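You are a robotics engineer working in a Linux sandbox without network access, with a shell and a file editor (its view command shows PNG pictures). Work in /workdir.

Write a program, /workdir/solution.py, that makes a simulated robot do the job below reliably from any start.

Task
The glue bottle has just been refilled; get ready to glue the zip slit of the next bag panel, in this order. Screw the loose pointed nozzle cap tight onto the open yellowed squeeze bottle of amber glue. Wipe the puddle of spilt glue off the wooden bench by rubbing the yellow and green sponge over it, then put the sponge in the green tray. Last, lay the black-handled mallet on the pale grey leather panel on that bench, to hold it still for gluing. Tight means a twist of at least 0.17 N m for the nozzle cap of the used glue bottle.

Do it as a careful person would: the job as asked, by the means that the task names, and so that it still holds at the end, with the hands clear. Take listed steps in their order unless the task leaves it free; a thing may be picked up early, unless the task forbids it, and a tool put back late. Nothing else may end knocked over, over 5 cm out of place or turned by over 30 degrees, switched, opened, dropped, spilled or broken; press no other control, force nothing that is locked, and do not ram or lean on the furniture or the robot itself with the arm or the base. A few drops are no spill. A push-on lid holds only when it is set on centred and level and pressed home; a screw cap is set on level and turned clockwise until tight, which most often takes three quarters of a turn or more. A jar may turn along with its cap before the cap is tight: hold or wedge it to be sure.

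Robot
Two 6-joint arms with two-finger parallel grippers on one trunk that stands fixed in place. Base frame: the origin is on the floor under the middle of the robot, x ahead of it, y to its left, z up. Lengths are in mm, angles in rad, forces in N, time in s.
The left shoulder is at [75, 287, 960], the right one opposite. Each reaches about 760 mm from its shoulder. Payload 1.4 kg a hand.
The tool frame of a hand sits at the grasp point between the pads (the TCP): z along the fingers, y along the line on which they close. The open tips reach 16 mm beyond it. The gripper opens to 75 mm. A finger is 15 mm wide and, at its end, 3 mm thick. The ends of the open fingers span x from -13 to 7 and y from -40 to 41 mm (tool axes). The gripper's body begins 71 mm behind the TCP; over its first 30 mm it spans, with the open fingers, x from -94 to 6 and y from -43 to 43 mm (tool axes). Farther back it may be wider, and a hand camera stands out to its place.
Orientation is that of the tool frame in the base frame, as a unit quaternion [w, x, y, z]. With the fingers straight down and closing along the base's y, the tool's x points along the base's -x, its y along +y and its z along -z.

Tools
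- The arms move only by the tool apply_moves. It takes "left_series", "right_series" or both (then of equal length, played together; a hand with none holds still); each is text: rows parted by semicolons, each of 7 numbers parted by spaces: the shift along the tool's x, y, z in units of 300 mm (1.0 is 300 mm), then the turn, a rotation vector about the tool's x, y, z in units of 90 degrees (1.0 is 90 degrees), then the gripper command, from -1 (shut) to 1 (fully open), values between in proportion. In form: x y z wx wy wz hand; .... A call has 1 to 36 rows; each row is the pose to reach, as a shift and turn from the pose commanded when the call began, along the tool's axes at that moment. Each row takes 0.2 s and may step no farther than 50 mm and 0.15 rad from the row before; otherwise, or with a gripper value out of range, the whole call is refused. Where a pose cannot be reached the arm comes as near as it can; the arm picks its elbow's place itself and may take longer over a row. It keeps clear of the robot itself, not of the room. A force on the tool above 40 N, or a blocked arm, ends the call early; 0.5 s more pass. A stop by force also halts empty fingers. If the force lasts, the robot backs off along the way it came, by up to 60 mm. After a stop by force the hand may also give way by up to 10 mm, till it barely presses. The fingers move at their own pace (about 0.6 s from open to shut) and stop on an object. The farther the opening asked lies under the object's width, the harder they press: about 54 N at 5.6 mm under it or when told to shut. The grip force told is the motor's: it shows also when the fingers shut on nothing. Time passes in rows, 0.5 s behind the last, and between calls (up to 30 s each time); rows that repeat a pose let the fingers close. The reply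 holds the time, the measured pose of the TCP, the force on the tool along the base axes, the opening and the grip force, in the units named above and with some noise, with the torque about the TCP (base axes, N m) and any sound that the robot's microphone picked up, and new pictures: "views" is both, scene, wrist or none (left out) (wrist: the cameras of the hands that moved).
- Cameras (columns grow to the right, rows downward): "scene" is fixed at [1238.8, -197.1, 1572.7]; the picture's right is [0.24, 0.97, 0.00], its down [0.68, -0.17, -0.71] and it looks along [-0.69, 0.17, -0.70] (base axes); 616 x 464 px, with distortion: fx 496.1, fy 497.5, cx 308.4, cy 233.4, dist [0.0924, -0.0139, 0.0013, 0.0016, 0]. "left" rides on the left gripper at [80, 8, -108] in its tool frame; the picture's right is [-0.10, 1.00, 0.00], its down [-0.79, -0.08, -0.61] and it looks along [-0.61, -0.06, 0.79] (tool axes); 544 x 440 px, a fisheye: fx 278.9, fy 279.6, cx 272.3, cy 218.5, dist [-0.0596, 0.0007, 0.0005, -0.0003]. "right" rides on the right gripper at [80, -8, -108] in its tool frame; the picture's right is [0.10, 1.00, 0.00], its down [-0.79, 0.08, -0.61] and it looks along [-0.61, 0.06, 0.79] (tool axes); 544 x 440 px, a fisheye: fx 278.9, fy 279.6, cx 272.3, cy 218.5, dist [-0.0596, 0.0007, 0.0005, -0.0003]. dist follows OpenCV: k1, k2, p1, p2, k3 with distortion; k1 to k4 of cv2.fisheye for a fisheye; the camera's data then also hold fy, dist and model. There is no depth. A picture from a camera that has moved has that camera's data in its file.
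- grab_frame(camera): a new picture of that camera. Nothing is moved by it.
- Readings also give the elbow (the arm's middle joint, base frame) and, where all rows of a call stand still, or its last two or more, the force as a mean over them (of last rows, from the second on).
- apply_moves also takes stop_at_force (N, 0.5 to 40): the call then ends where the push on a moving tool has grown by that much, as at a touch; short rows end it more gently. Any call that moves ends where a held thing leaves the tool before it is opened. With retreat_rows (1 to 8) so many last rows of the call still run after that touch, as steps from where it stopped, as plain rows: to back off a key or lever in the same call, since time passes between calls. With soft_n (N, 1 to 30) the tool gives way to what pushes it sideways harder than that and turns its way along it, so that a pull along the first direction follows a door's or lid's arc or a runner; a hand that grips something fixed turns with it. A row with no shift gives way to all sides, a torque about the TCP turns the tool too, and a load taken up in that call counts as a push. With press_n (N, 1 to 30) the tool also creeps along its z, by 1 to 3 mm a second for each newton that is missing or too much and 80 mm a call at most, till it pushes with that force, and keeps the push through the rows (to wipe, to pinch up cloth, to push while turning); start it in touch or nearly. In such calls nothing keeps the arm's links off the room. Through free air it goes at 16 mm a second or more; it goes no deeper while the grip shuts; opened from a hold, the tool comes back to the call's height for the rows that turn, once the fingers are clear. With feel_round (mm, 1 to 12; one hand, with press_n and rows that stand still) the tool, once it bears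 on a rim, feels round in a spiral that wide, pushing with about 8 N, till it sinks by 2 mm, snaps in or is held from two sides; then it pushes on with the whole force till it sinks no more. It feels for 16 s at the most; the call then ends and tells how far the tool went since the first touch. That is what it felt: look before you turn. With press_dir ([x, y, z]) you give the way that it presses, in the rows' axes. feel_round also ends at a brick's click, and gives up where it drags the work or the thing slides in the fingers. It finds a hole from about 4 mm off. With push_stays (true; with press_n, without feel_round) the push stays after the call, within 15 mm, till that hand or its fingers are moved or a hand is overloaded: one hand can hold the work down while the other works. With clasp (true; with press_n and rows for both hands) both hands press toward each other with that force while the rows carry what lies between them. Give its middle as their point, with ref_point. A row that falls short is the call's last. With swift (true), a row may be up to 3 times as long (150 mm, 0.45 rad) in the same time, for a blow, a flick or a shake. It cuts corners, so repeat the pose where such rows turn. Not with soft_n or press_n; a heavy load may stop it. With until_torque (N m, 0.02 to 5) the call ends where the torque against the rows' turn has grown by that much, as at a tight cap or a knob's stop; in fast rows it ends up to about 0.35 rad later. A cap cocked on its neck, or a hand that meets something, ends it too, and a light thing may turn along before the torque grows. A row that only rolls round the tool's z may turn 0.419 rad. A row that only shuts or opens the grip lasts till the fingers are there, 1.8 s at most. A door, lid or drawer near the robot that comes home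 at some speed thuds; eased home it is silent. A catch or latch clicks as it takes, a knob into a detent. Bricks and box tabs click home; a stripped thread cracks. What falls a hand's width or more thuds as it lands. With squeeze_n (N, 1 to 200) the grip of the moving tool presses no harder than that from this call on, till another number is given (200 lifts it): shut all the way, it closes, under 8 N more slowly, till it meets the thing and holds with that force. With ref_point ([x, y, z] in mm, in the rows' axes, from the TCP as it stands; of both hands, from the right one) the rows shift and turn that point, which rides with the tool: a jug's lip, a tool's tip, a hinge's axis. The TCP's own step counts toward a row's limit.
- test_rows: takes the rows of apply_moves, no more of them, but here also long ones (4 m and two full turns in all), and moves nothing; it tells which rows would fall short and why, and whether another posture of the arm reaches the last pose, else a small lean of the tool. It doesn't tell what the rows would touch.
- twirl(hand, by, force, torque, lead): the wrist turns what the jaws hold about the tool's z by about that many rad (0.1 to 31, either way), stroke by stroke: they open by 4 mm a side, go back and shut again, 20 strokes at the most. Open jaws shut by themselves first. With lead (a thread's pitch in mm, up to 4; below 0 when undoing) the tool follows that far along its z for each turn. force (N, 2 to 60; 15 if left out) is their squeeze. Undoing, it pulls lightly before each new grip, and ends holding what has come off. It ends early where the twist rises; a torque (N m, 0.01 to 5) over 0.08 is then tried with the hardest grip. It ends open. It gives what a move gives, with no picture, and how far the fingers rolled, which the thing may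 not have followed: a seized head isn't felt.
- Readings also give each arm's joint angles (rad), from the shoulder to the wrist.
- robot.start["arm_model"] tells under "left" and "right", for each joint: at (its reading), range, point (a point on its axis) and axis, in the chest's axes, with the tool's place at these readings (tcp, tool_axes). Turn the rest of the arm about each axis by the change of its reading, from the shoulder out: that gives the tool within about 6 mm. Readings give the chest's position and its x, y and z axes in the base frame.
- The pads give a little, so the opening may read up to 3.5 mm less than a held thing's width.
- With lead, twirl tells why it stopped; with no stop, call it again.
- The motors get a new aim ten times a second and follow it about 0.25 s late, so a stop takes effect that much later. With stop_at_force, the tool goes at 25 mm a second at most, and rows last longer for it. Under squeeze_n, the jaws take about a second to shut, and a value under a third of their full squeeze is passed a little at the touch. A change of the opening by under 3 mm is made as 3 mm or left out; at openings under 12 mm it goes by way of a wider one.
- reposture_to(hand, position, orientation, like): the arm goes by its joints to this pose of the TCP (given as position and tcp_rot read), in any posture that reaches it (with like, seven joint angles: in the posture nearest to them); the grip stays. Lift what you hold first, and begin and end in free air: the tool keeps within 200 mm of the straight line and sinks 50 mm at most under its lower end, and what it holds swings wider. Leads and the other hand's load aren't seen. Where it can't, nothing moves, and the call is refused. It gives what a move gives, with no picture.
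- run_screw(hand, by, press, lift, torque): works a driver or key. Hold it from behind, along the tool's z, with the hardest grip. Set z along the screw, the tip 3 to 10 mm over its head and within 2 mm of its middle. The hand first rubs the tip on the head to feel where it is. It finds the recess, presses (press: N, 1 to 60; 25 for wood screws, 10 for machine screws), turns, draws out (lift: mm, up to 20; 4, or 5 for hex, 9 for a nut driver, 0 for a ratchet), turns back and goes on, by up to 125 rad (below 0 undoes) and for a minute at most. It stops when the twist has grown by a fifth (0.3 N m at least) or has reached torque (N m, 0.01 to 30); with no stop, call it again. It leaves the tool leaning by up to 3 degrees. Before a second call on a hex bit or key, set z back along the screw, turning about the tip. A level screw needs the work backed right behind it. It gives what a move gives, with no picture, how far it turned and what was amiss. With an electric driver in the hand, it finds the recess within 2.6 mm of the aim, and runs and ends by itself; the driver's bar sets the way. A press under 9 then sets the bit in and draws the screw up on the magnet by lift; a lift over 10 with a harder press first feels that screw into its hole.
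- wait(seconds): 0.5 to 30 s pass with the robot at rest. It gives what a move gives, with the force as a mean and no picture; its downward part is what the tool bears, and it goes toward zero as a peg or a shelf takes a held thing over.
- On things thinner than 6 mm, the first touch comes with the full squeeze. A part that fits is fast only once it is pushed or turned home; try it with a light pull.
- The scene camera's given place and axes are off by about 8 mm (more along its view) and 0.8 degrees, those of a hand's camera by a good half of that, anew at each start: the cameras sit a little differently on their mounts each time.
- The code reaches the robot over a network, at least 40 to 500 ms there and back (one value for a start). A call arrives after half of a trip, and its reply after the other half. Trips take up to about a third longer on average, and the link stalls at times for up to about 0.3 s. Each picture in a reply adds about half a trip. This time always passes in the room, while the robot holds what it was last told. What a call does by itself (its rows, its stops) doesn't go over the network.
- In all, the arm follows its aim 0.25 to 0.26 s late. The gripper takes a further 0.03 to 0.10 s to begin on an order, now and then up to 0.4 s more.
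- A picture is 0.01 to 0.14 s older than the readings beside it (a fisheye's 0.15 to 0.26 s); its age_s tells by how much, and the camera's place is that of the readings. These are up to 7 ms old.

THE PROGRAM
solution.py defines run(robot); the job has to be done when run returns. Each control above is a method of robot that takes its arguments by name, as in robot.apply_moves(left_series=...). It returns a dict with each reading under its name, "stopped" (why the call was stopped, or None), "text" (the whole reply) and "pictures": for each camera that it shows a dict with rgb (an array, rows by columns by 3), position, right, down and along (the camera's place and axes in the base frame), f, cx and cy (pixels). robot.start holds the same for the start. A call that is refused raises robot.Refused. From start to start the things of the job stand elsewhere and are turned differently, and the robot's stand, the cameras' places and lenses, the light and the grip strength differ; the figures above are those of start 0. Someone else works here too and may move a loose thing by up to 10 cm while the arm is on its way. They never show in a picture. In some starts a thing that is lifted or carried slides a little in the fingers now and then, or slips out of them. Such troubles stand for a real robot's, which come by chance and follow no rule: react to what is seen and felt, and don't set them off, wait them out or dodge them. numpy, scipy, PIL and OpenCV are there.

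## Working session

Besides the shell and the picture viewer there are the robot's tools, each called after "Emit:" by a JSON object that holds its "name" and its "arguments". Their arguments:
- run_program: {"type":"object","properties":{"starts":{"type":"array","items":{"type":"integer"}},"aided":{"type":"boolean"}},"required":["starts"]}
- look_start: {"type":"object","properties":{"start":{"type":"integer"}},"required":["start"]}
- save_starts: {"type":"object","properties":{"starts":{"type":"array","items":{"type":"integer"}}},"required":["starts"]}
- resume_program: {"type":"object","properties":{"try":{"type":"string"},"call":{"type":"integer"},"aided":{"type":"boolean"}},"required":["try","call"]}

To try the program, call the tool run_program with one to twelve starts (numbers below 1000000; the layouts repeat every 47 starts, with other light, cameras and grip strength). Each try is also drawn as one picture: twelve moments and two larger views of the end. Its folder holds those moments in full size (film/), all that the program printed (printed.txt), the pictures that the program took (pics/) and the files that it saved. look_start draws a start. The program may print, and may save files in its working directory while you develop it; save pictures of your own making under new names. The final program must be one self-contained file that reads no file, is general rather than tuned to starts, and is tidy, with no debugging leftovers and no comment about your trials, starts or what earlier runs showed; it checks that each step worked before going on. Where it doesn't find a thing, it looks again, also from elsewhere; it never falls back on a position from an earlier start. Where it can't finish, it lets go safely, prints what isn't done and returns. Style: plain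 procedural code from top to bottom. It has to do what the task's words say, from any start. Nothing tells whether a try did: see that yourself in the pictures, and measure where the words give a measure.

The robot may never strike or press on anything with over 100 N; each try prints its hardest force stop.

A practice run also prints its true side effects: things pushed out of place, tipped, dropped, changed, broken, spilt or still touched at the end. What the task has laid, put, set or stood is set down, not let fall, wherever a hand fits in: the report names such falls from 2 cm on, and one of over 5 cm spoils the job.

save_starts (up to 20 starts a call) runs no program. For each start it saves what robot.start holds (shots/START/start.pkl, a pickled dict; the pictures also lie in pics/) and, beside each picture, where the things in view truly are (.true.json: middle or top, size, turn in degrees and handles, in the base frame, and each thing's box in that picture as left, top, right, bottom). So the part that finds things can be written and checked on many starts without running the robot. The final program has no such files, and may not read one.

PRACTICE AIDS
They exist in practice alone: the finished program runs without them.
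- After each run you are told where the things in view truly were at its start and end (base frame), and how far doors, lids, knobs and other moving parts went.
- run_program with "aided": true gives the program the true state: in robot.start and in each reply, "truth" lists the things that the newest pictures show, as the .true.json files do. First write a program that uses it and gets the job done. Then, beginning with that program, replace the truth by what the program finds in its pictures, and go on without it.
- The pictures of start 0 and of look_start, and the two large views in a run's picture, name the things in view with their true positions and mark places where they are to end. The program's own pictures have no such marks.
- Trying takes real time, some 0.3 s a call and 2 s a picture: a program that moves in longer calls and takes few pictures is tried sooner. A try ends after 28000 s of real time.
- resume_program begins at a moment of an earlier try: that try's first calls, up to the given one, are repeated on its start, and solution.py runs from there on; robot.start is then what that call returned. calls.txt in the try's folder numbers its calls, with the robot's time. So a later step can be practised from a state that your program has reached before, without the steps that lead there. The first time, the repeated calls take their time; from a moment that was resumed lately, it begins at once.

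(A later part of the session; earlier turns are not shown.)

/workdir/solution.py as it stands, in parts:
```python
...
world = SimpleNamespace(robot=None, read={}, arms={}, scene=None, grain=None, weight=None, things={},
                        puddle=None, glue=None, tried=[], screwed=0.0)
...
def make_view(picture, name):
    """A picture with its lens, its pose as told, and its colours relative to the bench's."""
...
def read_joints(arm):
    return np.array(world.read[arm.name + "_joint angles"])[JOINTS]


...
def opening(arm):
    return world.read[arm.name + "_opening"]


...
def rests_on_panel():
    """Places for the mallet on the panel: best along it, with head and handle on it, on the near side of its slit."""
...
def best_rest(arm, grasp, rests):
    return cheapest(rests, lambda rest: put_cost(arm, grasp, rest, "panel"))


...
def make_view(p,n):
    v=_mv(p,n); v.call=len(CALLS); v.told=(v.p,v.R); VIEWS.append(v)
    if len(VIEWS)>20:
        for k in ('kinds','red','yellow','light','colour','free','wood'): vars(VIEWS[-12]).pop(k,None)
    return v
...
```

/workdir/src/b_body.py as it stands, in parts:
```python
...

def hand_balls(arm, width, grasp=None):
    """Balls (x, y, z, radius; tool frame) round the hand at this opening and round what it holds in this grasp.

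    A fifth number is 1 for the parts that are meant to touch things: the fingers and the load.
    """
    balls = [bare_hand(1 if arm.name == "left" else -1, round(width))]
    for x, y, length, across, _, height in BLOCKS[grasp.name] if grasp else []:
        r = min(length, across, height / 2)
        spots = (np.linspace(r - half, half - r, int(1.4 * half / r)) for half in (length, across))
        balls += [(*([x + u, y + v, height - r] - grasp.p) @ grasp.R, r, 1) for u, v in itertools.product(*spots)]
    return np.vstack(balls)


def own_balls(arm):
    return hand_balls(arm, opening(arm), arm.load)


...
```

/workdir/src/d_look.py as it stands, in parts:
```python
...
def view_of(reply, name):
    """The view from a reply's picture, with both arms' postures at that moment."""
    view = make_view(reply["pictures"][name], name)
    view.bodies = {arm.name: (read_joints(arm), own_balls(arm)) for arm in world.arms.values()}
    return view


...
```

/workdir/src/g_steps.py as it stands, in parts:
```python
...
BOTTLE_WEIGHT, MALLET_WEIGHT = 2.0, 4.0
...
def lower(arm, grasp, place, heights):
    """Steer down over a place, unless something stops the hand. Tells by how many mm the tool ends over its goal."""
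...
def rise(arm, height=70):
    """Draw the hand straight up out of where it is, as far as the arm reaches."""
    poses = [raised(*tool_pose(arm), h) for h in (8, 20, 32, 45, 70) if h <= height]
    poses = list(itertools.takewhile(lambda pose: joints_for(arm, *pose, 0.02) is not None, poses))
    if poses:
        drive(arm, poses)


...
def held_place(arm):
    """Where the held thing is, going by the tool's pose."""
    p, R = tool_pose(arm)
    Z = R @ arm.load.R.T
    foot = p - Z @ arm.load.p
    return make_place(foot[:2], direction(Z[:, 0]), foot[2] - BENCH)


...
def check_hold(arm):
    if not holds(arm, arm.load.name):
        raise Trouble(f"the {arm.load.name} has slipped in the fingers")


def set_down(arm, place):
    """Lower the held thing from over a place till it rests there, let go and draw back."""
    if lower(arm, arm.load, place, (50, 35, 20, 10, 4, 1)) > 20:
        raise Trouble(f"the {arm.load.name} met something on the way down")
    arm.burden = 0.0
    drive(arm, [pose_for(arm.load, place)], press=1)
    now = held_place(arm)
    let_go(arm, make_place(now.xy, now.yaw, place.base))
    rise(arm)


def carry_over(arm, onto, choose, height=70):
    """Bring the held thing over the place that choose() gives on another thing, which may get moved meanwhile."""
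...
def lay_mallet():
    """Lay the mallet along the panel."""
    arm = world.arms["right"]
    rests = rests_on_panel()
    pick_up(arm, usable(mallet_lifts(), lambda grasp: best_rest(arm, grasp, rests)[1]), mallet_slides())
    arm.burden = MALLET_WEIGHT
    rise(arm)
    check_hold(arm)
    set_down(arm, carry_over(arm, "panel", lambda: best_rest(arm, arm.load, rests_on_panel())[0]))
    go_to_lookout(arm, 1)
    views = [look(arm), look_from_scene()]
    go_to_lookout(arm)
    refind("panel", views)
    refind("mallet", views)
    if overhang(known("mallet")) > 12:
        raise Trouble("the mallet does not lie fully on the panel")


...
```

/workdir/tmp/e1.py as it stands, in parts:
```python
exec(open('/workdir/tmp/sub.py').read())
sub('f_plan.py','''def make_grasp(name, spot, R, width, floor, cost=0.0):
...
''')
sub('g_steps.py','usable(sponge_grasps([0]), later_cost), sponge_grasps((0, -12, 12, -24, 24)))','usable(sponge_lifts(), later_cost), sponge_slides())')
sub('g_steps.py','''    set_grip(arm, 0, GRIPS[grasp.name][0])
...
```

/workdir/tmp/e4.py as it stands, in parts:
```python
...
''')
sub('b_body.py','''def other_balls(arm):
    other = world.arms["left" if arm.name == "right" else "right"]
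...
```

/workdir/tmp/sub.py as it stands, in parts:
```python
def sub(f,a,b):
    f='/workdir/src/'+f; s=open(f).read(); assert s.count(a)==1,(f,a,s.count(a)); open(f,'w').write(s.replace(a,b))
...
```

```bash
cd /workdir && grep -H "left the tool\|has slipped\|has slid" runs/*/printed.txt | cut -c1-150; ls -d runs/*_start* | wc -l; echo; cat runs/0[4-5]*/printed.txt | grep -v "^Done" | sed 's/in row [0-9]*//' | cut -c1-110 | sort | uniq -c | sort -rn
```

```text
runs/019_start3/printed.txt:<run_path>.Trouble: the right arm stopped: stopped in row 5 (right hand): the held thing left the tool; the commanded pose
runs/020_start39/printed.txt:<run_path>.Trouble: the right arm stopped: stopped in row 6 (right hand): the held thing left the tool; the commanded pos
runs/025_start5/printed.txt:the cap has slid in the fingers, or the bottle has moved; trying again
runs/033_start356/printed.txt:the right arm stopped: stopped in row 4 (right hand): the held thing left the tool; the commanded pose is now the measur
runs/035_start314/printed.txt:the right arm stopped: stopped in row 4 (right hand): the held thing left the tool; the commanded pose is now the measur
runs/035_start315/printed.txt:the right arm stopped: stopped in row 8 (right hand): the held thing left the tool; the commanded pose is now the measur
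runs/038_start316/printed.txt:the right arm stopped: stopped in row 9 (right hand): the held thing left the tool; the commanded pose is now the measur
runs/038_start318/printed.txt:the sponge has slipped in the fingers; trying again
runs/049_start568/printed.txt:the left arm stopped: stopped in row 2 (left hand): the held thing left the tool; the commanded pose is now the measured
runs/049_start615/printed.txt:the left arm stopped: stopped in row 2 (left hand): the held thing left the tool; the commanded pose is now the measured
runs/051_start498/printed.txt:the right arm stopped: stopped in row 8 (right hand): the held thing left the tool; the commanded pose is now the measur
runs/051_start498/printed.txt:the right arm stopped: stopped in row 26 (right hand): the held thing left the tool; the commanded pose is now the measu
runs/052_start313/printed.txt:the right arm stopped: stopped in row 10 (right hand): the held thing left the tool; the commanded pose is now the measu
runs/054_start732/printed.txt:the right arm stopped: stopped in row 8 (right hand): the held thing left the tool; the commanded pose is now the measur
runs/055_start734/printed.txt:the right arm stopped: stopped in row 4 (right hand): the held thing left the tool; the commanded pose is now the measur
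runs/055_start734/printed.txt:the right arm stopped: stopped in row 8 (right hand): the held thing left the tool; the commanded pose is now the measur
179

      7 the sponge is not where it was; trying again
      6 the right arm stopped: stopped  (right hand): the held thing left the tool; the commanded pose is now the meas
      4 the left hand cannot reach [502. -37. 995.]; trying again
      3 the right hand has no way to grasp the mallet; trying again
      2 the sponge is not where it was; giving up
      2 the mallet cannot be brought to the panel; trying again
      2 the left arm stopped: stopped  (left hand): the held thing left the tool; the commanded pose is now the measur
      2 the fingers met something on the way down to the mallet; trying again
      2 Stopped because the sponge is not where it was. Not done: wiping up the glue, putting the sponge in the tray, 
      1 the right hand has no way to grasp the mallet; giving up
      1 the left hand cannot reach [502. -37. 995.]; giving up
      1 the fingers met something on the way down to the sponge; trying again
      1 the fingers met something on the way down to the cap; trying again
      1 the fingers did not close properly on the sponge; trying again
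      1 the cap did not go over the neck; trying again
      1 [{'name': 'sponge', 'centre': [335.0, 219.0, 776.0], 'corners': [[369.0, 177.0, 763.0], [361.0, 266.0, 763.0],
      1 [{'name': 'sponge', 'centre': [323.0, 227.0, 794.0], 'corners': [[355.0, 270.0, 780.0], [296.0, 274.0, 807.0],
      1 [335.6, 214.3, 790.2] [1.4, 0.9, 3.3] [([344.0, 218.0, 786.0], 816.0)]
      1 [332.3, 215.9, 798.9] [0.0, 1.1, 4.0] [([339.0, 219.0, 781.0], 803.0)]
      1 [327.7, 218.4, 806.4] [0.1, 0.8, 2.4] [([335.0, 219.0, 776.0], 792.0)]
      1 [326.5, 224.9, 820.0] [0.113, 0.65, 0.74, -0.132]
      1 [326.2, 214.5, 777.9] [-0.4, -0.5, -1.4] [([322.0, 227.0, 793.0], 827.0)]
      1 [325.4, 214.9, 778.0] [0.115, 0.653, 0.737, -0.131]
      1 [322.3, 216.8, 776.8] [-0.5, -1.6, 1.5] [([320.0, 227.0, 793.0], 827.0)]
      1 [319.7, 217.1, 777.7] [1.3, 0.9, 0.5] [([319.0, 227.0, 793.0], 827.0)]
      1 [([335.0, 219.0, 776.0], 792.0)]
      1 Stopped because the right hand has no way to grasp the mallet. Not done: laying the mallet on the panel.
      1 Stopped because the left hand cannot reach [502. -37. 995.]. Not done: wiping up the glue, putting the sponge 
      1 A trace of glue, about 172 square mm, could not be wiped up.
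      1 99  [387.1   9.7  25.9] z [ 0.47 -0.   -0.88] op 32.8 F [0.9, -0.5, 4.8] T [0.03, 0.0, -0.03]
      1 99  [383.7  36.7  28.4] z [ 0.46  0.11 -0.88] op 24.4 F [-2.6, 8.9, 8.6] T [-0.09, -0.04, -0.05]
      1 98  [385.2  48.8  26.7] z [ 0.47 -0.   -0.88] op 24.8 F [-0.7, -0.6, 6.1] T [-0.05, -0.02, 0.0]
      1 87  [389.6  15.5  25.4] z [ 0.48 -0.02 -0.88] op 32.8 F [0.6, -3.3, 2.7] T [0.0, -0.02, 0.05]
      1 86  [387.9  49.9  26.2] z [ 0.48 -0.03 -0.88] op 24.6 F [1.9, -5.7, 1.0] T [-0.03, -0.06, 0.1]
      1 86  [387.6 -28.9  25.7] z [ 0.47  0.   -0.88] op 32.8 F [-0.2, -1.3, 6.5] T [-0.01, 0.01, -0.06]
      1 85  [383.9   7.2  27.2] z [ 0.47 -0.01 -0.88] op 24.8 F [-0.9, 0.8, 6.7] T [-0.01, 0.04, -0.03]
      1 74  [385.8 -14.9  26. ] z [ 0.47  0.   -0.88] op 32.8 F [-3.7, 5.2, 6.5] T [-0.01, -0.05, 0.0]
      1 73  [385.6  23.1  26.6] z [ 0.47 -0.   -0.88] op 24.8 F [-2.0, 1.7, 7.8] T [0.06, 0.0, 0.02]
      1 71 72.0 0.1 [326.6, 214.5, 778.3] [0.0, 0.4, -0.4] [[325.0, 227.0, 794.0]]
      1 71 72.0 0.1 [326.5, 223.9, 819.6] [0.4, 0.3, 2.9] [[335.0, 219.0, 776.0]]
      1 67 65.9 0.1 [328.6, 214.3, 779.0] [0.5, 0.3, -2.0] [[328.0, 227.0, 794.0]]
      1 67 65.9 0.1 [325.8, 224.2, 818.4] [-1.2, 0.6, 0.4] [[335.0, 219.0, 776.0]]
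      1 63 63.0 0.1 [328.7, 214.5, 779.0] [0.3, 0.5, -1.6] [[329.0, 227.0, 795.0]]
      1 63 63.0 0.0 [325.3, 224.2, 817.8] [-2.0, 0.4, -0.3] [[335.0, 219.0, 776.0]]
      1 62  [386.5  22.6  25.5] z [ 0.47  0.05 -0.88] op 32.8 F [-1.6, 6.5, 5.1] T [0.02, -0.02, -0.04]
      1 61  [387.   40.2  26.7] z [ 0.47  0.   -0.88] op 32.8 F [-1.7, 1.1, 5.8] T [0.03, 0.03, 0.0]
      1 61  [383.3  67.5  27.7] z [ 0.47  0.07 -0.88] op 24.6 F [-3.0, 6.4, 7.8] T [0.04, -0.04, -0.04]
      1 60  [383.3  77.9  27.5] z [ 0.47 -0.   -0.88] op 24.8 F [-2.2, 1.3, 7.9] T [0.0, 0.06, -0.03]
      1 59 60.2 0.0 [330.3, 214.4, 779.5] [0.5, -1.1, -1.7] [[330.0, 227.0, 795.0]]
      1 59 60.1 0.1 [325.6, 224.1, 817.8] [0.5, -0.5, 1.2] [[335.0, 219.0, 776.0]]
      1 55 54.7 0.2 [330.4, 214.5, 779.6] [1.4, -0.5, -1.3] [[330.0, 227.0, 795.0]]
      1 55 54.0 0.2 [325.4, 224.7, 817.8] [-0.3, 0.2, 0.7] [[335.0, 219.0, 776.0]]
      1 51 51.9 0.7 [329.9, 214.3, 779.6] [-0.3, -0.2, -0.6] [[329.0, 227.0, 795.0]]
      1 51 51.0 0.0 [325.8, 224.5, 817.7] [1.3, 0.2, 0.7] [[335.0, 219.0, 776.0]]
      1 49  [386.2  52.6  24.6] z [ 0.47  0.05 -0.88] op 32.8 F [-1.7, 5.8, 6.3] T [0.04, -0.04, -0.05]
      1 48  [386.3  79.4  26.5] z [ 0.47 -0.   -0.88] op 32.8 F [-0.3, 0.3, 5.7] T [0.05, 0.02, -0.03]
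      1 48  [384.5 105.2  28.6] z [ 0.47  0.11 -0.88] op 24.4 F [-3.3, 8.9, 9.9] T [-0.04, -0.07, -0.03]
      1 47 48.0 0.0 [325.4, 224.8, 817.6] [-2.3, 0.0, 0.8] [[335.0, 219.0, 776.0]]
      1 47 47.3 0.9 [330.3, 214.8, 779.8] [0.5, -0.5, 0.3] [[330.0, 227.0, 795.0]]
      1 47  [384.4 117.   27.9] z [ 0.47 -0.   -0.88] op 25.8 F [-1.0, 0.8, 6.0] T [0.03, -0.02, 0.0]
      1 43 42.0 0.0 [325.4, 224.8, 817.5] [-1.6, -0.4, 1.3] [[335.0, 219.0, 776.0]]
      1 43 41.9 1.0 [330.3, 214.3, 779.9] [1.1, 0.4, -1.2] [[330.0, 228.0, 795.0]]
      1 113  [409.8 -28.4  23.9] z [ 0.45  0.   -0.89] op 32.8 F [-6.1, 2.3, 5.0] T [0.02, -0.06, 0.03]
      1 112  [401.6   7.5  27.1] z [ 0.43 -0.01 -0.9 ] op 24.8 F [-8.3, 1.3, 7.9] T [-0.01, -0.1, 0.07]
      1 112  [357.4 -29.4  26.1] z [ 0.47  0.   -0.88] op 32.8 F [1.4, -1.8, 5.5] T [0.04, 0.08, -0.06]
      1 111  [354.4   7.4  27.7] z [ 0.47 -0.   -0.88] op 24.8 F [-0.4, 0.8, 6.5] T [-0.05, 0.0, -0.02]
      1 100  [386.7 -14.4  24.6] z [ 0.47  0.06 -0.88] op 32.8 F [-1.6, 7.5, 6.2] T [0.04, -0.11, -0.03]
      1 0 24.8 9.7 [330.5, 214.7, 779.9] [2.0, 0.4, -1.1] [[330.0, 228.0, 794.0]]
      1 0 0.0 0.2 [325.9, 224.4, 817.4] [0.7, 0.2, 0.4] [[335.0, 219.0, 776.0]]
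```

```bash
cd /workdir && grep -h "check_on \[panel\]" runs/0[45]*/out.txt | sed 's/.*-> //' | cut -c1-130 | sort -k2,2 | head -70; cat src/hook6.py; cat src/devrun.py | head -80
```

```text
98.31 pan!0.01 bot=0.25/0.77 tra=0.54 | pan:0.89/1.00 now P([644.5   8.8] 71 b0 s0.90 f1.00 v0.97) true  
81.78 pan!0.07 bot=0.17/0.83 tra=0.94 | pan:0.89/1.00 now P([649.3  22.3] 71 b0 s0.90 f1.00 v0.97) true  
103.19 pan!0.10 bot=0.33/0.80 tra=0.60 | pan:0.89/1.00 now P([642.7  89.2] 73 b0 s0.89 f1.00 v0.97) true  
76.55 pan!0.12 bot=0.29/0.73 tra!0.46 | pan:0.86/1.00 tra:0.62/1.00 now P([646.8 -46.6] 70 b0 s0.89 f1.00 v0.97) true  
0.00 pan=0.64 bot=0.27/0.60 tra!0.36 | pan:0.63/1.00 tra:- now P([645.7  70.7] 71 b0 s0.89 f1.00 v0.97) true  
0.00 pan=0.79 bot!0.42/0.51 tra!0.09 | pan:0.79/1.00 bot:- tra:- now P([584.7  24.6] 72 b0 s0.90 f1.00 v0.97) true  
5.86 pan=0.79 bot=0.38/0.72 tra!0.45 | pan:0.86/1.00 tra:- now P([640.3  66.2] 72 b0 s0.69 f1.00 v0.97) true  
0.00 pan=0.80 bot!0.43/0.54 tra!0.08 | pan:0.80/1.00 bot:- tra:- now P([583.7  24.6] 72 b0 s0.90 f1.00 v0.97) true  
0.00 pan=0.82 bot=0.29/0.67 tra=0.58 | pan:0.81/1.00 now P([649.3  41.3] 74 b0 s0.88 f1.00 v0.97) true  
0.00 pan=0.83 bot=0.37/0.72 tra!0.47 | pan:0.83/1.00 tra:0.53/1.00 now P([586.9  23.7] 72 b0 s0.90 f1.00 v0.97) true  
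0.00 pan=0.84 bot=0.20/0.76 tra=0.56 | pan:0.83/1.00 now P([643.6   7.2] 70 b0 s0.91 f1.00 v0.97) true  
0.00 pan=0.85 bot!0.00/0.00 tra=0.73 | pan:0.85/1.00 now P([646.5 -26.4] 72 b0 s0.91 f1.00 v0.97) true  
0.00 pan=0.85 bot!0.13/0.40 tra=0.72 | pan:0.85/1.00 now P([644.   29.8] 73 b0 s0.92 f1.00 v0.97) true  
0.00 pan=0.85 bot=0.11/0.77 tra=0.53 | pan:0.83/1.00 now P([604.2   1.1] 70 b0 s0.87 f1.00 v0.97) true  
0.00 pan=0.85 bot=0.23/0.71 tra=0.58 | pan:0.85/1.00 now P([642.1 -29. ] 72 b0 s0.89 f1.00 v0.97) true  
0.00 pan=0.86 bot!-0.00/0.00 tra!0.49 | pan:0.85/1.00 tra:0.67/1.00 now P([580.4  39.9] 68 b0 s0.90 f1.00 v0.97) true  
0.00 pan=0.86 bot!0.00/0.00 tra=0.74 | pan:0.85/1.00 now P([593.9 -32.6] 71 b0 s0.89 f1.00 v0.97) true  
0.00 pan=0.87 bot!0.00/0.00 tra=0.59 | pan:0.86/1.00 now P([638.4 -42.7] 70 b0 s0.89 f1.00 v0.97) true  
0.00 pan=0.87 bot!0.02/0.00 tra=0.63 | pan:0.87/1.00 now P([643.   13.5] 71 b0 s0.91 f1.00 v0.97) true  
0.00 pan=0.87 bot=0.14/0.81 tra=0.50 | pan:0.87/1.00 now P([657.7  11.2] 70 b0 s0.88 f1.00 v0.97) true  
0.00 pan=0.87 bot=0.27/0.71 tra=0.54 | pan:0.87/1.00 now P([638.4  74.9] 72 b0 s0.90 f1.00 v0.97) true  
0.00 pan=0.88 bot!0.04/0.21 tra=0.74 | pan:0.88/1.00 now P([642.8 -30.2] 71 b0 s0.91 f1.00 v0.97) true  
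0.00 pan=0.88 bot!0.05/0.00 tra!0.46 | pan:0.88/1.00 tra:0.53/1.00 now P([649.  -26.5] 72 b0 s0.91 f1.00 v0.97) true  
0.00 pan=0.88 bot!0.06/0.27 tra=0.65 | pan:0.88/1.00 now P([643.4  32.7] 73 b0 s0.91 f1.00 v0.97) true  
0.00 pan=0.88 bot!0.12/0.00 tra=0.75 | pan:0.87/1.00 now P([598.7  59.8] 70 b0 s0.88 f1.00 v0.97) true  
0.00 pan=0.88 bot!0.22/0.00 tra!0.29 | pan:0.87/1.00 tra:- now P([657.7  10.1] 70 b0 s0.88 f1.00 v0.97) true  
0.00 pan=0.88 bot=0.25/0.56 tra!0.36 | pan:0.87/1.00 tra:- now P([642.8  70.7] 71 b0 s0.90 f1.00 v0.97) true  
0.00 pan=0.88 bot=0.26/0.74 tra=0.81 | pan:0.87/1.00 now P([595.4  23.6] 72 b0 s0.91 f1.00 v0.97) true  
0.00 pan=0.88 bot=0.35/0.74 tra!0.44 | pan:0.86/1.00 tra:0.60/1.00 now P([646.8 -46.6] 70 b0 s0.89 f1.00 v0.97) true  
0.00 pan=0.88 bot=0.36/0.76 tra=0.77 | pan:0.86/1.00 now P([600.7   8.3] 70 b0 s0.89 f1.00 v0.97) true  
0.00 pan=0.89 bot!-0.03/0.73 cap!-0.19/0.29 tra=0.82 spo=0.76 | pan:0.89/1.00 now P([691.2 -38.3] 71 b0 s0.90 f1.00 v0.97) true [7
0.00 pan=0.89 bot!0.14/0.00 tra=0.75 | pan:0.88/1.00 now P([598.4  59.7] 71 b0 s0.88 f1.00 v0.97) true  
0.00 pan=0.89 bot!0.14/0.46 cap!0.53/0.53 tra=0.88 spo=0.86 | pan:0.89/1.00 cap:- now P([644.3  12.2] 71 b0 s0.90 f1.00 v0.97) tru
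0.00 pan=0.89 bot!0.20/0.00 cap!0.78/0.41 tra=0.67 spo=0.81 | pan:0.89/1.00 cap:- now P([637.7  24.4] 72 b0 s0.89 f1.00 v0.97) tru
0.00 pan=0.89 bot!0.25/0.00 tra=0.55 | pan:0.89/1.00 now P([637.4  25.6] 72 b0 s0.90 f1.00 v0.97) true  
0.00 pan=0.89 bot=0.16/0.76 tra!0.45 | pan:0.89/1.00 tra:0.50/1.00 now P([644.4   8.7] 70 b0 s0.90 f1.00 v0.97) true  
0.00 pan=0.90 bot!0.01/0.61 tra!0.50 | pan:0.90/1.00 tra:0.51/1.00 now P([643.2  31.3] 72 b0 s0.90 f1.00 v0.97) true  
0.00 pan=0.90 bot!0.19/0.44 tra=0.60 | pan:0.89/1.00 now P([640.6  61.9] 70 b0 s0.91 f1.00 v0.97) true  
0.00 pan=0.90 bot=0.12/0.76 tra!0.48 | pan:0.90/1.00 tra:- now P([644.5   8.8] 71 b0 s0.90 f1.00 v0.97) true  
0.00 pan=0.90 bot=0.20/0.57 tra=0.85 | pan:0.88/1.00 now P([691.7  -8.6] 69 b0 s0.89 f1.00 v0.97) true  
0.00 pan=0.90 bot=0.20/0.66 tra=0.83 | pan:0.90/1.00 now P([639.1  26.5] 72 b0 s0.91 f1.00 v0.97) true  
0.00 pan=0.90 bot=0.22/0.77 cap=0.71/0.75 tra=0.93 spo=0.93 | pan:0.90/1.00 now P([649.4  22.9] 71 b0 s0.89 f1.00 v0.97) true [650
0.00 pan=0.90 bot=0.27/0.56 tra=0.61 spo=0.82 cap=0.79/0.74 | pan:0.90/1.00 now P([645.6  12. ] 70 b0 s0.88 f1.00 v0.97) true [650
0.00 pan=0.91 bot!0.02/0.00 tra=0.86 | pan:0.91/1.00 now P([692.2 -15.2] 72 b0 s0.91 f1.00 v0.97) true  
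0.00 pan=0.91 bot=0.20/0.76 tra=0.94 | pan:0.91/1.00 now P([649.3  22.3] 71 b0 s0.90 f1.00 v0.97) true  
0.00 pan=0.91 bot=0.25/0.73 cap!-0.14/0.57 tra=0.69 spo=0.91 | pan:0.91/1.00 cap:- now P([694.2  20.7] 71 b0 s0.88 f1.00 v0.97) tr
0.00 pan=0.91 bot=0.26/0.67 tra=0.64 | pan:0.91/1.00 now P([694.2  20.7] 71 b0 s0.88 f1.00 v0.97) true  
0.00 pan=0.91 bot=0.27/0.71 tra=0.66 | pan:0.91/1.00 now P([695.1  19. ] 71 b0 s0.90 f1.00 v0.97) true  
0.00 pan=0.91 bot=0.28/0.59 tra=0.58 | pan:0.88/1.00 now P([704.8   7.7] 70 b0 s0.88 f1.00 v0.97) true  
0.00 pan=0.91 bot=0.31/0.71 tra=0.56 | pan:0.91/1.00 now P([692.3  15.3] 71 b0 s0.91 f1.00 v0.97) true  
0.00 pan=0.91 bot=0.32/0.60 tra=0.59 | pan:0.90/1.00 now P([690.9 -36.7] 71 b0 s0.89 f1.00 v0.97) true  
0.00 pan=0.91 bot=0.32/0.77 tra!0.45 | pan:0.89/1.00 tra:0.56/1.00 now P([656.9   8.5] 70 b0 s0.88 f1.00 v0.97) true  
0.00 pan=0.91 bot=0.33/0.78 tra=0.61 | pan:0.91/1.00 now P([642.7  89.2] 73 b0 s0.89 f1.00 v0.97) true  
0.00 pan=0.91 bot=0.35/0.78 tra=0.55 | pan:0.90/1.00 now P([644.1  87.9] 73 b0 s0.90 f1.00 v0.97) true  
0.00 pan=0.91 bot=0.37/0.71 tra=0.56 | pan:0.91/1.00 now P([694.7  24.7] 72 b0 s0.88 f1.00 v0.97) true  
0.00 pan=0.91 bot=0.39/0.56 tra=0.56 | pan:0.91/1.00 now P([702.2  18.4] 71 b0 s0.88 f1.00 v0.97) true  
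0.00 pan=0.92 bot!0.18/0.52 tra=0.81 | pan:0.92/1.00 now P([700.5  20.8] 71 b0 s0.89 f1.00 v0.97) true  
0.00 pan=0.92 bot=0.19/0.74 tra=0.74 | pan:0.91/1.00 now P([646.4  14.6] 71 b0 s0.90 f1.00 v0.97) true  
0.00 pan=0.92 bot=0.27/0.58 tra=0.78 | pan:0.89/1.00 now P([703.7  10.5] 70 b0 s0.90 f1.00 v0.97) true  
0.00 pan=0.92 bot=0.28/0.70 tra=0.77 | pan:0.91/1.00 now P([652.8  64.9] 71 b0 s0.91 f1.00 v0.97) true  
0.00 pan=0.92 bot=0.32/0.64 tra=0.63 | pan:0.90/1.00 now P([637.   41.9] 68 b0 s0.89 f1.00 v0.97) true  
0.00 pan=0.92 bot=0.36/0.65 tra=0.66 | pan:0.91/1.00 now P([639.2  38.5] 73 b0 s0.90 f1.00 v0.97) true  
0.00 pan=0.92 bot=0.37/0.72 tra=0.72 | pan:0.90/1.00 now P([691.7  15.9] 71 b0 s0.90 f1.00 v0.97) true  
0.00 pan=0.92 bot=0.39/0.65 tra=0.57 | pan:0.90/1.00 now P([637.2  44.6] 69 b0 s0.87 f1.00 v0.97) true  
0.00 pan=0.92 bot=0.44/0.71 tra=0.79 | pan:0.92/1.00 now P([643.  31.] 72 b0 s0.91 f1.00 v0.97) true  
0.00 pan=0.93 bot=0.20/0.79 tra=0.57 | pan:0.93/1.00 now P([691.3 -15.2] 72 b0 s0.92 f1.00 v0.97) true  
0.00 pan=0.93 bot=0.38/0.63 tra=0.75 | pan:0.91/1.00 now P([636.2  42. ] 69 b0 s0.90 f1.00 v0.97) true  
def _run(robot):
    set_up(robot); take_stock(survey()); say('MALLET')
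    attempt(lay_mallet)
import traceback, functools
NAMES=dict(bottle='used',cap='nozz',sponge='spon',tray='tray',panel='top pan',mallet='two')
TRUTH={}
def tru(n):
    for r in [world.robot.start]+[c[2] for c in CALLS][::-1][:0]: pass
    for r in [c[2] for c in CALLS[::-1]]+[world.robot.start]:
        for t in r.get('truth',[]):
            if t['name'].startswith(NAMES[n]) and 'centre' in t: return '%s y%s t%s'%([int(c) for c in t['centre']],t.get('yaw'),t.get('tilt'))
    return ''
def say(*a): print('[%d]'%len(CALLS),*a,flush=True)
def fmt(x):
    if isinstance(x,SimpleNamespace):
        if hasattr(x,'bias'): return x.name
        if hasattr(x,'width'): return 'G(%s p%s z%s c%.1f)'%(x.name,x.p.round(0),x.R[:,2].round(2),x.cost)
        if hasattr(x,'xy'): return 'P(%s %.0f b%.0f%s)'%(x.xy.round(1),np.degrees(x.yaw),x.base,' s%.2f f%.2f v%.2f'%(x.score,x.fit,x.seen) if hasattr(x,'score') else '')
        return 'view(%s,%s)'%(x.name,x.located)
    if isinstance(x,(list,tuple)): return '['+', '.join(fmt(y) for y in (x if len(x)<6 else list(x[:3])+list(x[-1:])))+']'
    if isinstance(x,np.ndarray): return str(x.round(1)) if x.size<7 else 'arr%d'%len(x)
    if isinstance(x,float): return '%.2f'%x
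    if callable(x) or isinstance(x,dict): return '.'
    return str(x)
def spy(name,extra=None,args=True):
    f=globals()[name]
    def g(*a,**k):
        t=_t.process_time(); r=f(*a,**k); t=_t.process_time()-t
        say(name,' '.join(fmt(x) for x in a) if args else '','->',fmt(r),extra(*a) if extra else '','%.1fs'%t if t>1.5 else ''); return r
    globals()[name]=g
def armstate(arm,*a):
    p,R=tool_pose(arm); r=world.read; n=arm.name
    return 'tcp%s op%s F%s'%((p-[0,0,760]).round(1),r[n+'_opening'],r[n+'_wrist_force'])
_find=find; LOOKS_LOG=[]
def find(name,views,middle,half):
    r=_find(name,views,middle,half); LOOKS_LOG.append((len(CALLS),name,[v.call for v in views],np.array(middle),half,r and dict(vars(r)))); return r
_ip=in_place; IP=[]
def in_place(t,views):
    r=_ip(t,views); IP.append((len(CALLS),t.name,r[0].score,r[0].fit,r[0].seen,r[1])); return r
def check_extra(name,views):
    l=[x for x in LOOKS_LOG if x[0]==len(CALLS)]
    return ' '.join('%s%s%.2f%s'%(x[1][:3],'=' if x[5] else '!',x[2],'/%.2f'%x[3] if x[3]!=1 else '') for x in IP if x[0]==len(CALLS))+' | '+' '.join('%s:%s'%(x[1][:3],'-' if x[5] is None else '%.2f/%.2f'%(x[5]['score'],x[5]['fit'])) for x in l)+''.join(' now '+fmt(world.things[n])+' true '+tru(n) for n in name)
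spy('check_on',check_extra); spy('lower',lambda arm,g,*a:armstate(arm)+' '+tru(g.name)); spy('shut_on',lambda arm,g:armstate(arm)+' '+tru(g.name))
spy('take_stock',lambda v:' '.join(n+fmt(t)+' true '+tru(n)+'\n' for n,t in world.things.items())+fmt(world.glue),False)
for n in ('cap_in_hand','cap_on_bottle','centre_on_cap','sponge_in_tray','find_neck','best_hold','best_slide','glue_left','usable','refind'):
    if n!='refind': spy(n,(lambda *a:fmt(world.things.get('cap'))+tru('cap')) if 'cap' in n else None,False)
spy('read_twist',lambda arm:'yaw %.0f '%np.degrees(direction(-tool_pose(arm)[1][:,0]))+armstate(arm)+tru('cap')+tru('bottle'),False)
spy('let_go',lambda arm,p:armstate(arm)); spy('rub',armstate,False); spy('check_hold',lambda arm:armstate(arm)+tru(arm.load.name))
_fu=fit_upright
_lb=learn_bias
def learn_bias(arm,view):
    p,R=tool_pose(arm); _lb(arm,view)
    if world.things: say('   bias',arm.name,pose_gap(*tool_pose(arm),p,R).round(1),view.support)
spy('lay_mallet',lambda:'overhang %.0f '%overhang(known('mallet'))+fmt(known('mallet'))+fmt(known('panel'))+tru('mallet')+tru('panel'))
spy('hold_bottle',lambda arm,o:armstate(arm)+tru('bottle'))
_route=route
def route(arm,start,goal):
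    r=_route(arm,start,goal); say('route',arm.name,(chain(arm,goal)[0]-[0,0,760]).round(0),'lift %.2f'%(goal[1]-r[-2][1] if len(r)>1 else 0)); return r
spy('best_wipe',None,False); spy('cap_stroke',None,False); spy('anchor',lambda arm:'adrift %s'%arm.adrift)
import os
_print=print; OUT=open('out.txt','w')
def print(*a,**k):
    _print(*a,file=OUT,flush=True)
    if not str(a[0]).startswith('['): _print(*a)
_run=run
def run(robot):
    t=_t.process_time()
    try: _run(Spy(robot))
    except Exception: print(traceback.format_exc()[-900:])
    finally:
        say('cpu %.0f'%(_t.process_time()-t),'pictures',len(VIEWS),'time',world.read['time_s']); dump()
spy('shift_off_puddle',lambda arm:armstate(arm)+fmt(known('bottle'))+' gap %.0f'%(cdist([known('bottle').xy],world.puddle).min()-32))
```

```bash
cd /workdir && cat tmp/sub.py && cat tmp/off.py | head -60 && python - <<'E'
exec(open('/workdir/tmp/sub.py').read())
sub('b_body.py','''def hand_balls(arm, width, grasp=None):
    """Balls (x, y, z, radius; tool frame) round the hand at this opening and round what it holds in this grasp.
''','''def hand_balls(arm, width, grasp=None, slack=0.0):
    """Balls (x, y, z, radius; tool frame) round the hand at this opening and, with slack, round what it grasps.
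''')
sub('b_body.py','''        balls += [(*([x + u, y + v, height - r] - grasp.p) @ grasp.R, r, 1) for u, v in itertools.product(*spots)]
''','''        balls += [(*([x + u, y + v, height - r] - grasp.p) @ grasp.R, r + slack, 1)
                  for u, v in itertools.product(*spots)]
''')
sub('b_body.py','''def own_balls(arm):
    return hand_balls(arm, opening(arm), arm.load)
''','''def own_balls(arm, slack=0.0):
    return hand_balls(arm, opening(arm), arm.load, slack)
''')
sub('d_look.py','''    """The view from a reply's picture, with both arms' postures at that moment."""
    view = make_view(reply["pictures"][name], name)
    view.bodies = {arm.name: (read_joints(arm), own_balls(arm)) for arm in world.arms.values()}
''','''    """The view from a reply's picture, with both arms' postures at that moment. A heavy load may have slid."""
    view = make_view(reply["pictures"][name], name)
    view.bodies = {arm.name: (read_joints(arm), own_balls(arm, 9 if arm.burden else 0)) for arm in world.arms.values()}
''')
sub('g_steps.py','''    if lower(arm, arm.load, place, (50, 35, 20, 10, 4, 1)) > 20:
''','''    heights = [height for height in (50, 35) if height < held_place(arm).base - place.base] + [20, 10, 4, 1]
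    if lower(arm, arm.load, place, heights) > 20:
''')
sub('g_steps.py','''    """Lay the mallet along the panel."""
''','''    """Lay the mallet along the panel. Over the panel it is kept low, so that it cannot fall far onto the leather."""
''')
sub('g_steps.py','''    arm.burden = MALLET_WEIGHT
    rise(arm)
    check_hold(arm)
    set_down(arm, carry_over(arm, "panel", lambda: best_rest(arm, arm.load, rests_on_panel())[0]))
''','''    arm.burden = MALLET_WEIGHT
    rise(arm, 32 if arm.source.base else 70)
    check_hold(arm)
    set_down(arm, carry_over(arm, "panel", lambda: best_rest(arm, arm.load, rests_on_panel())[0], 32))
''')
E
sh build.sh && python tmp/lint.py; awk 'length>120' solution.py; sh build.sh dev src/hook6.py
```

```text
def sub(f,a,b):
    f='/workdir/src/'+f; s=open(f).read(); assert s.count(a)==1,(f,a,s.count(a)); open(f,'w').write(s.replace(a,b))
def cut(f,a,b,new):
    f='/workdir/src/'+f; s=open(f).read(); i=s.index(a); j=s.index(b,i) if b else len(s); open(f,'w').write(s[:i]+new+s[j:])
import pickle,sys,glob,numpy as np,cv2
np.set_printoptions(precision=2,suppress=True,linewidth=170)
for f in sorted(glob.glob('/workdir/src/[a-g]_*.py')): exec(compile(open(f).read(),f,'exec'))
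def loadlog(d):
    L=pickle.load(open(f'/workdir/runs/{d}/log.pkl','rb')); V=[]
    for v in L['views']:
        pic=dict(rgb=v['rgb'],position=v['p'],right=v['R'][:,0],down=v['R'][:,1],along=v['R'][:,2],f=v['fx'],fy=v['fy'],cx=v['cx'],cy=v['cy'],dist=v['dist'],model='fisheye' if v['fisheye'] else 'radial')
        w=make_view(pic,v['name'])
        for k in v:
            if k!='rgb': setattr(w,k,v[k])
        V.append(w)
    L['V']=V; L['by']={v.call:v for v in V if v.call>0 and hasattr(v,'bodies')}; L['scene']=[v for v in V if v.name=='scene'][0]
    return L
def ring(xy,r,h,n=60):
    a=np.linspace(0,2*np.pi,n); return at(np.asarray(xy)+r*np.c_[np.cos(a),np.sin(a)],h)
def crop(v,X,half,size=450,curves=(),gain=1):
    c=project(v,np.array(X,float)); s=size/(2*half)
    M=np.array([[s,0,size/2-s*c[0]],[0,s,size/2-s*c[1]]],np.float32)
    im=cv2.warpAffine(v.rgb[:,:,::-1].copy(),M,(size,size),flags=cv2.INTER_CUBIC)
    if gain!=1: im=np.clip((im.astype(np.float32)-np.median(im,(0,1)))*gain+128,0,255).astype(np.uint8)
    for cu in curves:
        for u in project(v,cu)@M[:,:2].T+M[:,2]: cv2.circle(im,(int(u[0]*8),int(u[1]*8)),8,(255,0,0),-1,cv2.LINE_AA,3)
    cv2.putText(im,f'{v.name} {v.call}',(4,14),0,0.5,(0,0,255),1)
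    return im
def grid(ims,n,f='/workdir/tmp/m.png'):
    ims=list(ims)
    while len(ims)%n: ims.append(ims[0]*0)
    cv2.imwrite(f,np.vstack([np.hstack(ims[i:i+n]) for i in range(0,len(ims),n)]))
def truth(L,name):
    return [t for t in L['start']['truth'] if t['name'].startswith(name) and 'centre' in t][0]
def state(L,call):
    world.read.update(L['start'])
    for c in L['calls'][:call]: world.read.update(c[2])
    world.arms=L['arms']
def bodies(L):
    for v in L['V']:
        if not hasattr(v,'bodies'):
            state(L,v.call); v.bodies={a.name:(read_joints(a),hand_balls(a,opening(a))) for a in world.arms.values()}
    state(L,len(L['calls']))
NM=dict(bottle='used',cap='nozz',sponge='spon',tray='tray',panel='top pan',mallet='two')
def true_at(L,call,n):
    for r in [c[2] for c in L['calls'][:call][::-1]]+[L['start']]:
        for t in r.get('truth',[]):
            if t['name'].startswith(NM[n]) and 'centre' in t: return t
def to_map(L):
    P={}
    for c,n,vs,mid,half,r in L['looks']:
        if c==12 and r and n in ('bottle','cap','sponge','tray') and true_at(L,0 if n!='tray' else 12,n): P[n]=(complex(*true_at(L,12,n)['centre'][:2]),complex(*r['xy']))
    a,b=np.array(list(P.values())).T; k=((b-b.mean())@np.conj(a-a.mean()))/(abs(a-a.mean())**2).sum()
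    f=lambda xy:(lambda z:np.array([z.real,z.imag]))(k*(complex(*xy[:2])-a.mean())+b.mean())
    return f,np.angle(k),abs(k)
def ready(L,calls):
    world.arms=L['arms']; return [sort_pixels(L['by'][c] if c else L['scene']) for c in calls]
attrs never read set()
```

Emit:
{"name": "run_program", "arguments": {"starts": [734,783,785,752,779,792]}}

```text
start 734: the program ran to its end; ended at 122 s after 65 calls; force stops 0; side effects: sponge was laid on the spill, not wiped over it; picture: runs/056_start734/film.png
truly, at the start (base frame, mm): used glue bottle middle [516.0, -208.0, 819.0], turned 128.0 degrees; sponge middle [465.0, 173.0, 776.0]; tray for finished tags top [509.0, 460.0, 763.0], turned -143.0 degrees; two-faced mallet middle [821.0, -299.0, 772.0], turned 84.0 degrees; top panel of the left pile middle [650.0, 64.0, 763.0], its own corners [[611.0, 178.0, 764.0], [549.0, -3.0, 762.0], [674.0, -46.0, 763.0], [736.0, 136.0, 762.0]], 100% lying open; nozzle cap of the used glue bottle middle [440.0, -260.0, 793.0], turned -90.0 degrees; glue brush middle [485.0, -676.0, 765.0], turned -87.0 degrees; lid of the glue pot middle [510.0, -750.0, 818.0], turned -90.0 degrees; glue pot middle [510.0, -750.0, 791.0], turned -90.0 degrees; tray for finished tags middle [509.0, 460.0, 772.0], turned -143.0 degrees
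truly, at the end (base frame, mm): used glue bottle middle [516.0, -208.0, 819.0], turned 128.0 degrees; sponge middle [465.0, 173.0, 776.0]; tray for finished tags top [509.0, 460.0, 763.0], turned -143.0 degrees; two-faced mallet middle [644.0, 86.0, 773.0], turned 153.0 degrees; top panel of the left pile middle [649.0, 63.0, 761.0], its own corners [[611.0, 178.0, 762.0], [547.0, -2.0, 761.0], [672.0, -46.0, 761.0], [736.0, 134.0, 761.0]], 100% lying open; tray for finished tags middle [509.0, 460.0, 772.0], turned -143.0 degrees; nozzle cap of the used glue bottle middle [440.0, -260.0, 793.0], turned -90.0 degrees; glue brush middle [485.0, -676.0, 765.0], turned -87.0 degrees; lid of the glue pot middle [510.0, -750.0, 818.0], turned -90.0 degrees; glue pot middle [510.0, -750.0, 791.0], turned -90.0 degrees; nozzle cap of the new glue bottle middle [650.0, -750.0, 898.0], turned -70.0 degrees; pencil middle [730.0, 460.0, 764.0], turned -80.0 degrees; crepe rubber block middle [690.0, -670.0, 769.0], turned -70.0 degrees; new glue bottle middle [650.0, -750.0, 819.0], turned -70.0 degrees; blunt bone folder middle [770.0, -529.0, 763.0], turned -78.0 degrees; steel star stamp middle [480.0, -819.0, 767.0], turned -90.0 degrees

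start 783: the program ran to its end; ended at 128 s after 67 calls; force stops 0; side effects: sponge was laid on the spill, not wiped over it; picture: runs/056_start783/film.png
truly, at the start (base frame, mm): used glue bottle middle [445.0, -218.0, 819.0], turned -140.0 degrees; sponge middle [488.0, 163.0, 776.0]; tray for finished tags top [448.0, 372.0, 763.0], turned 176.0 degrees; two-faced mallet middle [620.0, -314.0, 772.0], turned -21.0 degrees; top panel of the left pile middle [650.0, 14.0, 763.0], its own corners [[611.0, 128.0, 764.0], [549.0, -53.0, 762.0], [674.0, -96.0, 763.0], [736.0, 86.0, 762.0]], 100% lying open; nozzle cap of the used glue bottle middle [440.0, -310.0, 793.0], turned -90.0 degrees; tray for finished tags middle [448.0, 372.0, 772.0], turned 176.0 degrees; glue brush middle [485.0, -726.0, 765.0], turned -87.0 degrees
truly, at the end (base frame, mm): used glue bottle middle [445.0, -218.0, 819.0], turned -140.0 degrees; sponge middle [488.0, 163.0, 776.0]; tray for finished tags top [448.0, 372.0, 763.0], turned 176.0 degrees; two-faced mallet middle [644.0, 38.0, 773.0], turned 160.0 degrees; top panel of the left pile middle [650.0, 14.0, 761.0], its own corners [[611.0, 129.0, 761.0], [549.0, -53.0, 761.0], [674.0, -96.0, 761.0], [736.0, 86.0, 761.0]], 100% lying open; tray for finished tags middle [448.0, 372.0, 772.0], turned 176.0 degrees; nozzle cap of the used glue bottle middle [440.0, -310.0, 793.0], turned -90.0 degrees; glue brush middle [485.0, -726.0, 765.0], turned -87.0 degrees; lid of the glue pot middle [510.0, -800.0, 818.0], turned -90.0 degrees; pencil middle [730.0, 410.0, 764.0], turned -80.0 degrees; glue pot middle [510.0, -800.0, 791.0], turned -90.0 degrees

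start 785: the program ran to its end; ended at 128 s after 66 calls; force stops 0; side effects: sponge was laid on the spill, not wiped over it; picture: runs/056_start785/film.png
truly, at the start (base frame, mm): used glue bottle middle [395.0, -95.0, 819.0], turned 97.0 degrees; sponge middle [490.0, 174.0, 776.0]; tray for finished tags top [520.0, 402.0, 763.0], turned 29.0 degrees; two-faced mallet middle [615.0, -320.0, 772.0], turned -5.0 degrees; top panel of the left pile middle [650.0, 14.0, 763.0], its own corners [[611.0, 128.0, 764.0], [549.0, -53.0, 762.0], [674.0, -96.0, 763.0], [736.0, 86.0, 762.0]], 100% lying open; nozzle cap of the used glue bottle middle [440.0, -310.0, 793.0], turned -90.0 degrees; tray for finished tags middle [520.0, 402.0, 772.0], turned 29.0 degrees
truly, at the end (base frame, mm): used glue bottle middle [395.0, -95.0, 819.0], turned 97.0 degrees; sponge middle [490.0, 174.0, 776.0]; tray for finished tags top [520.0, 402.0, 763.0], turned 29.0 degrees; two-faced mallet middle [638.0, 37.0, 773.0], turned 161.0 degrees; top panel of the left pile middle [650.0, 14.0, 761.0], its own corners [[611.0, 129.0, 761.0], [549.0, -53.0, 761.0], [674.0, -95.0, 761.0], [736.0, 86.0, 761.0]], 100% lying open; nozzle cap of the used glue bottle middle [440.0, -310.0, 793.0], turned -90.0 degrees; tray for finished tags middle [520.0, 402.0, 772.0], turned 29.0 degrees; glue brush middle [485.0, -726.0, 765.0], turned -87.0 degrees; lid of the glue pot middle [510.0, -800.0, 818.0], turned -90.0 degrees; pencil middle [730.0, 410.0, 764.0], turned -80.0 degrees; glue pot middle [510.0, -800.0, 791.0], turned -90.0 degrees

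start 752: the program ran to its end; ended at 119 s after 65 calls; force stops 0; side effects: sponge was laid on the spill, not wiped over it; picture: runs/056_start752/film.png
truly, at the start (base frame, mm): used glue bottle middle [550.0, -141.0, 819.0], turned 105.0 degrees; sponge middle [460.0, 117.0, 776.0]; tray for finished tags top [506.0, 354.0, 763.0], turned -68.0 degrees; two-faced mallet middle [715.0, -285.0, 772.0], turned -160.0 degrees; top panel of the left pile middle [700.0, 14.0, 763.0], its own corners [[661.0, 128.0, 764.0], [599.0, -53.0, 762.0], [724.0, -96.0, 763.0], [786.0, 86.0, 762.0]], 100% lying open; nozzle cap of the used glue bottle middle [490.0, -310.0, 793.0], turned -90.0 degrees; tray for finished tags middle [506.0, 354.0, 772.0], turned -68.0 degrees; glue brush middle [535.0, -726.0, 765.0], turned -87.0 degrees
truly, at the end (base frame, mm): used glue bottle middle [550.0, -141.0, 819.0], turned 105.0 degrees; sponge middle [460.0, 117.0, 776.0]; tray for finished tags top [506.0, 354.0, 763.0], turned -68.0 degrees; two-faced mallet middle [688.0, 44.0, 773.0], turned 161.0 degrees; top panel of the left pile middle [702.0, 14.0, 761.0], its own corners [[662.0, 129.0, 761.0], [601.0, -53.0, 761.0], [727.0, -95.0, 762.0], [788.0, 87.0, 761.0]], 100% lying open; tray for finished tags middle [506.0, 354.0, 772.0], turned -68.0 degrees; nozzle cap of the used glue bottle middle [490.0, -310.0, 793.0], turned -90.0 degrees; glue brush middle [535.0, -726.0, 765.0], turned -87.0 degrees; lid of the glue pot middle [560.0, -800.0, 818.0], turned -90.0 degrees; glue pot middle [560.0, -800.0, 791.0], turned -90.0 degrees

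start 779: the program ran to its end; ended at 140 s after 66 calls; force stops 0; side effects: sponge was laid on the spill, not wiped over it; picture: runs/056_start779/film.png
truly, at the start (base frame, mm): used glue bottle middle [577.0, -216.0, 819.0], turned 18.0 degrees; sponge middle [514.0, 205.0, 776.0]; tray for finished tags top [518.0, 371.0, 763.0], turned -90.0 degrees; two-faced mallet middle [649.0, -524.0, 772.0], turned 0.0 degrees; top panel of the left pile middle [700.0, 14.0, 763.0], its own corners [[661.0, 128.0, 764.0], [599.0, -53.0, 762.0], [724.0, -96.0, 763.0], [786.0, 86.0, 762.0]], 100% lying open; nozzle cap of the used glue bottle middle [490.0, -310.0, 793.0], turned -90.0 degrees; tray for finished tags middle [518.0, 371.0, 772.0], turned -90.0 degrees
truly, at the end (base frame, mm): used glue bottle middle [577.0, -216.0, 819.0], turned 18.0 degrees; sponge middle [514.0, 205.0, 776.0]; tray for finished tags top [518.0, 371.0, 763.0], turned -90.0 degrees; two-faced mallet middle [691.0, 40.0, 773.0], turned 159.0 degrees; top panel of the left pile middle [702.0, 14.0, 761.0], its own corners [[661.0, 128.0, 761.0], [601.0, -54.0, 761.0], [727.0, -95.0, 761.0], [787.0, 87.0, 761.0]], 100% lying open; tray for finished tags middle [518.0, 371.0, 772.0], turned -90.0 degrees; nozzle cap of the used glue bottle middle [490.0, -310.0, 793.0], turned -90.0 degrees; glue brush middle [535.0, -726.0, 765.0], turned -87.0 degrees; lid of the glue pot middle [560.0, -800.0, 818.0], turned -90.0 degrees; glue pot middle [560.0, -800.0, 791.0], turned -90.0 degrees

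start 792: the program ran to its end; ended at 133 s after 66 calls; force stops 0; side effects: sponge was laid on the spill, not wiped over it; picture: runs/056_start792/film.png
truly, at the start (base frame, mm): used glue bottle middle [501.0, -171.0, 819.0], turned 24.0 degrees; sponge middle [486.0, 111.0, 776.0]; tray for finished tags top [606.0, 340.0, 763.0], turned 177.0 degrees; two-faced mallet middle [731.0, -274.0, 772.0], turned 61.0 degrees; top panel of the left pile middle [700.0, 14.0, 763.0], its own corners [[661.0, 128.0, 764.0], [599.0, -53.0, 762.0], [724.0, -96.0, 763.0], [786.0, 86.0, 762.0]], 100% lying open; nozzle cap of the used glue bottle middle [490.0, -310.0, 793.0], turned -90.0 degrees
truly, at the end (base frame, mm): used glue bottle middle [501.0, -171.0, 819.0], turned 24.0 degrees; sponge middle [486.0, 111.0, 776.0]; tray for finished tags top [606.0, 340.0, 763.0], turned 177.0 degrees; two-faced mallet middle [700.0, 30.0, 773.0], turned 145.0 degrees; top panel of the left pile middle [699.0, 14.0, 761.0], its own corners [[660.0, 128.0, 762.0], [597.0, -53.0, 761.0], [723.0, -96.0, 761.0], [785.0, 85.0, 761.0]], 100% lying open; nozzle cap of the used glue bottle middle [490.0, -310.0, 793.0], turned -90.0 degrees; tray for finished tags middle [606.0, 340.0, 772.0], turned 177.0 degrees; glue brush middle [535.0, -726.0, 765.0], turned -87.0 degrees; lid of the glue pot middle [560.0, -800.0, 818.0], turned -90.0 degrees; glue pot middle [560.0, -800.0, 791.0], turned -90.0 degrees
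```

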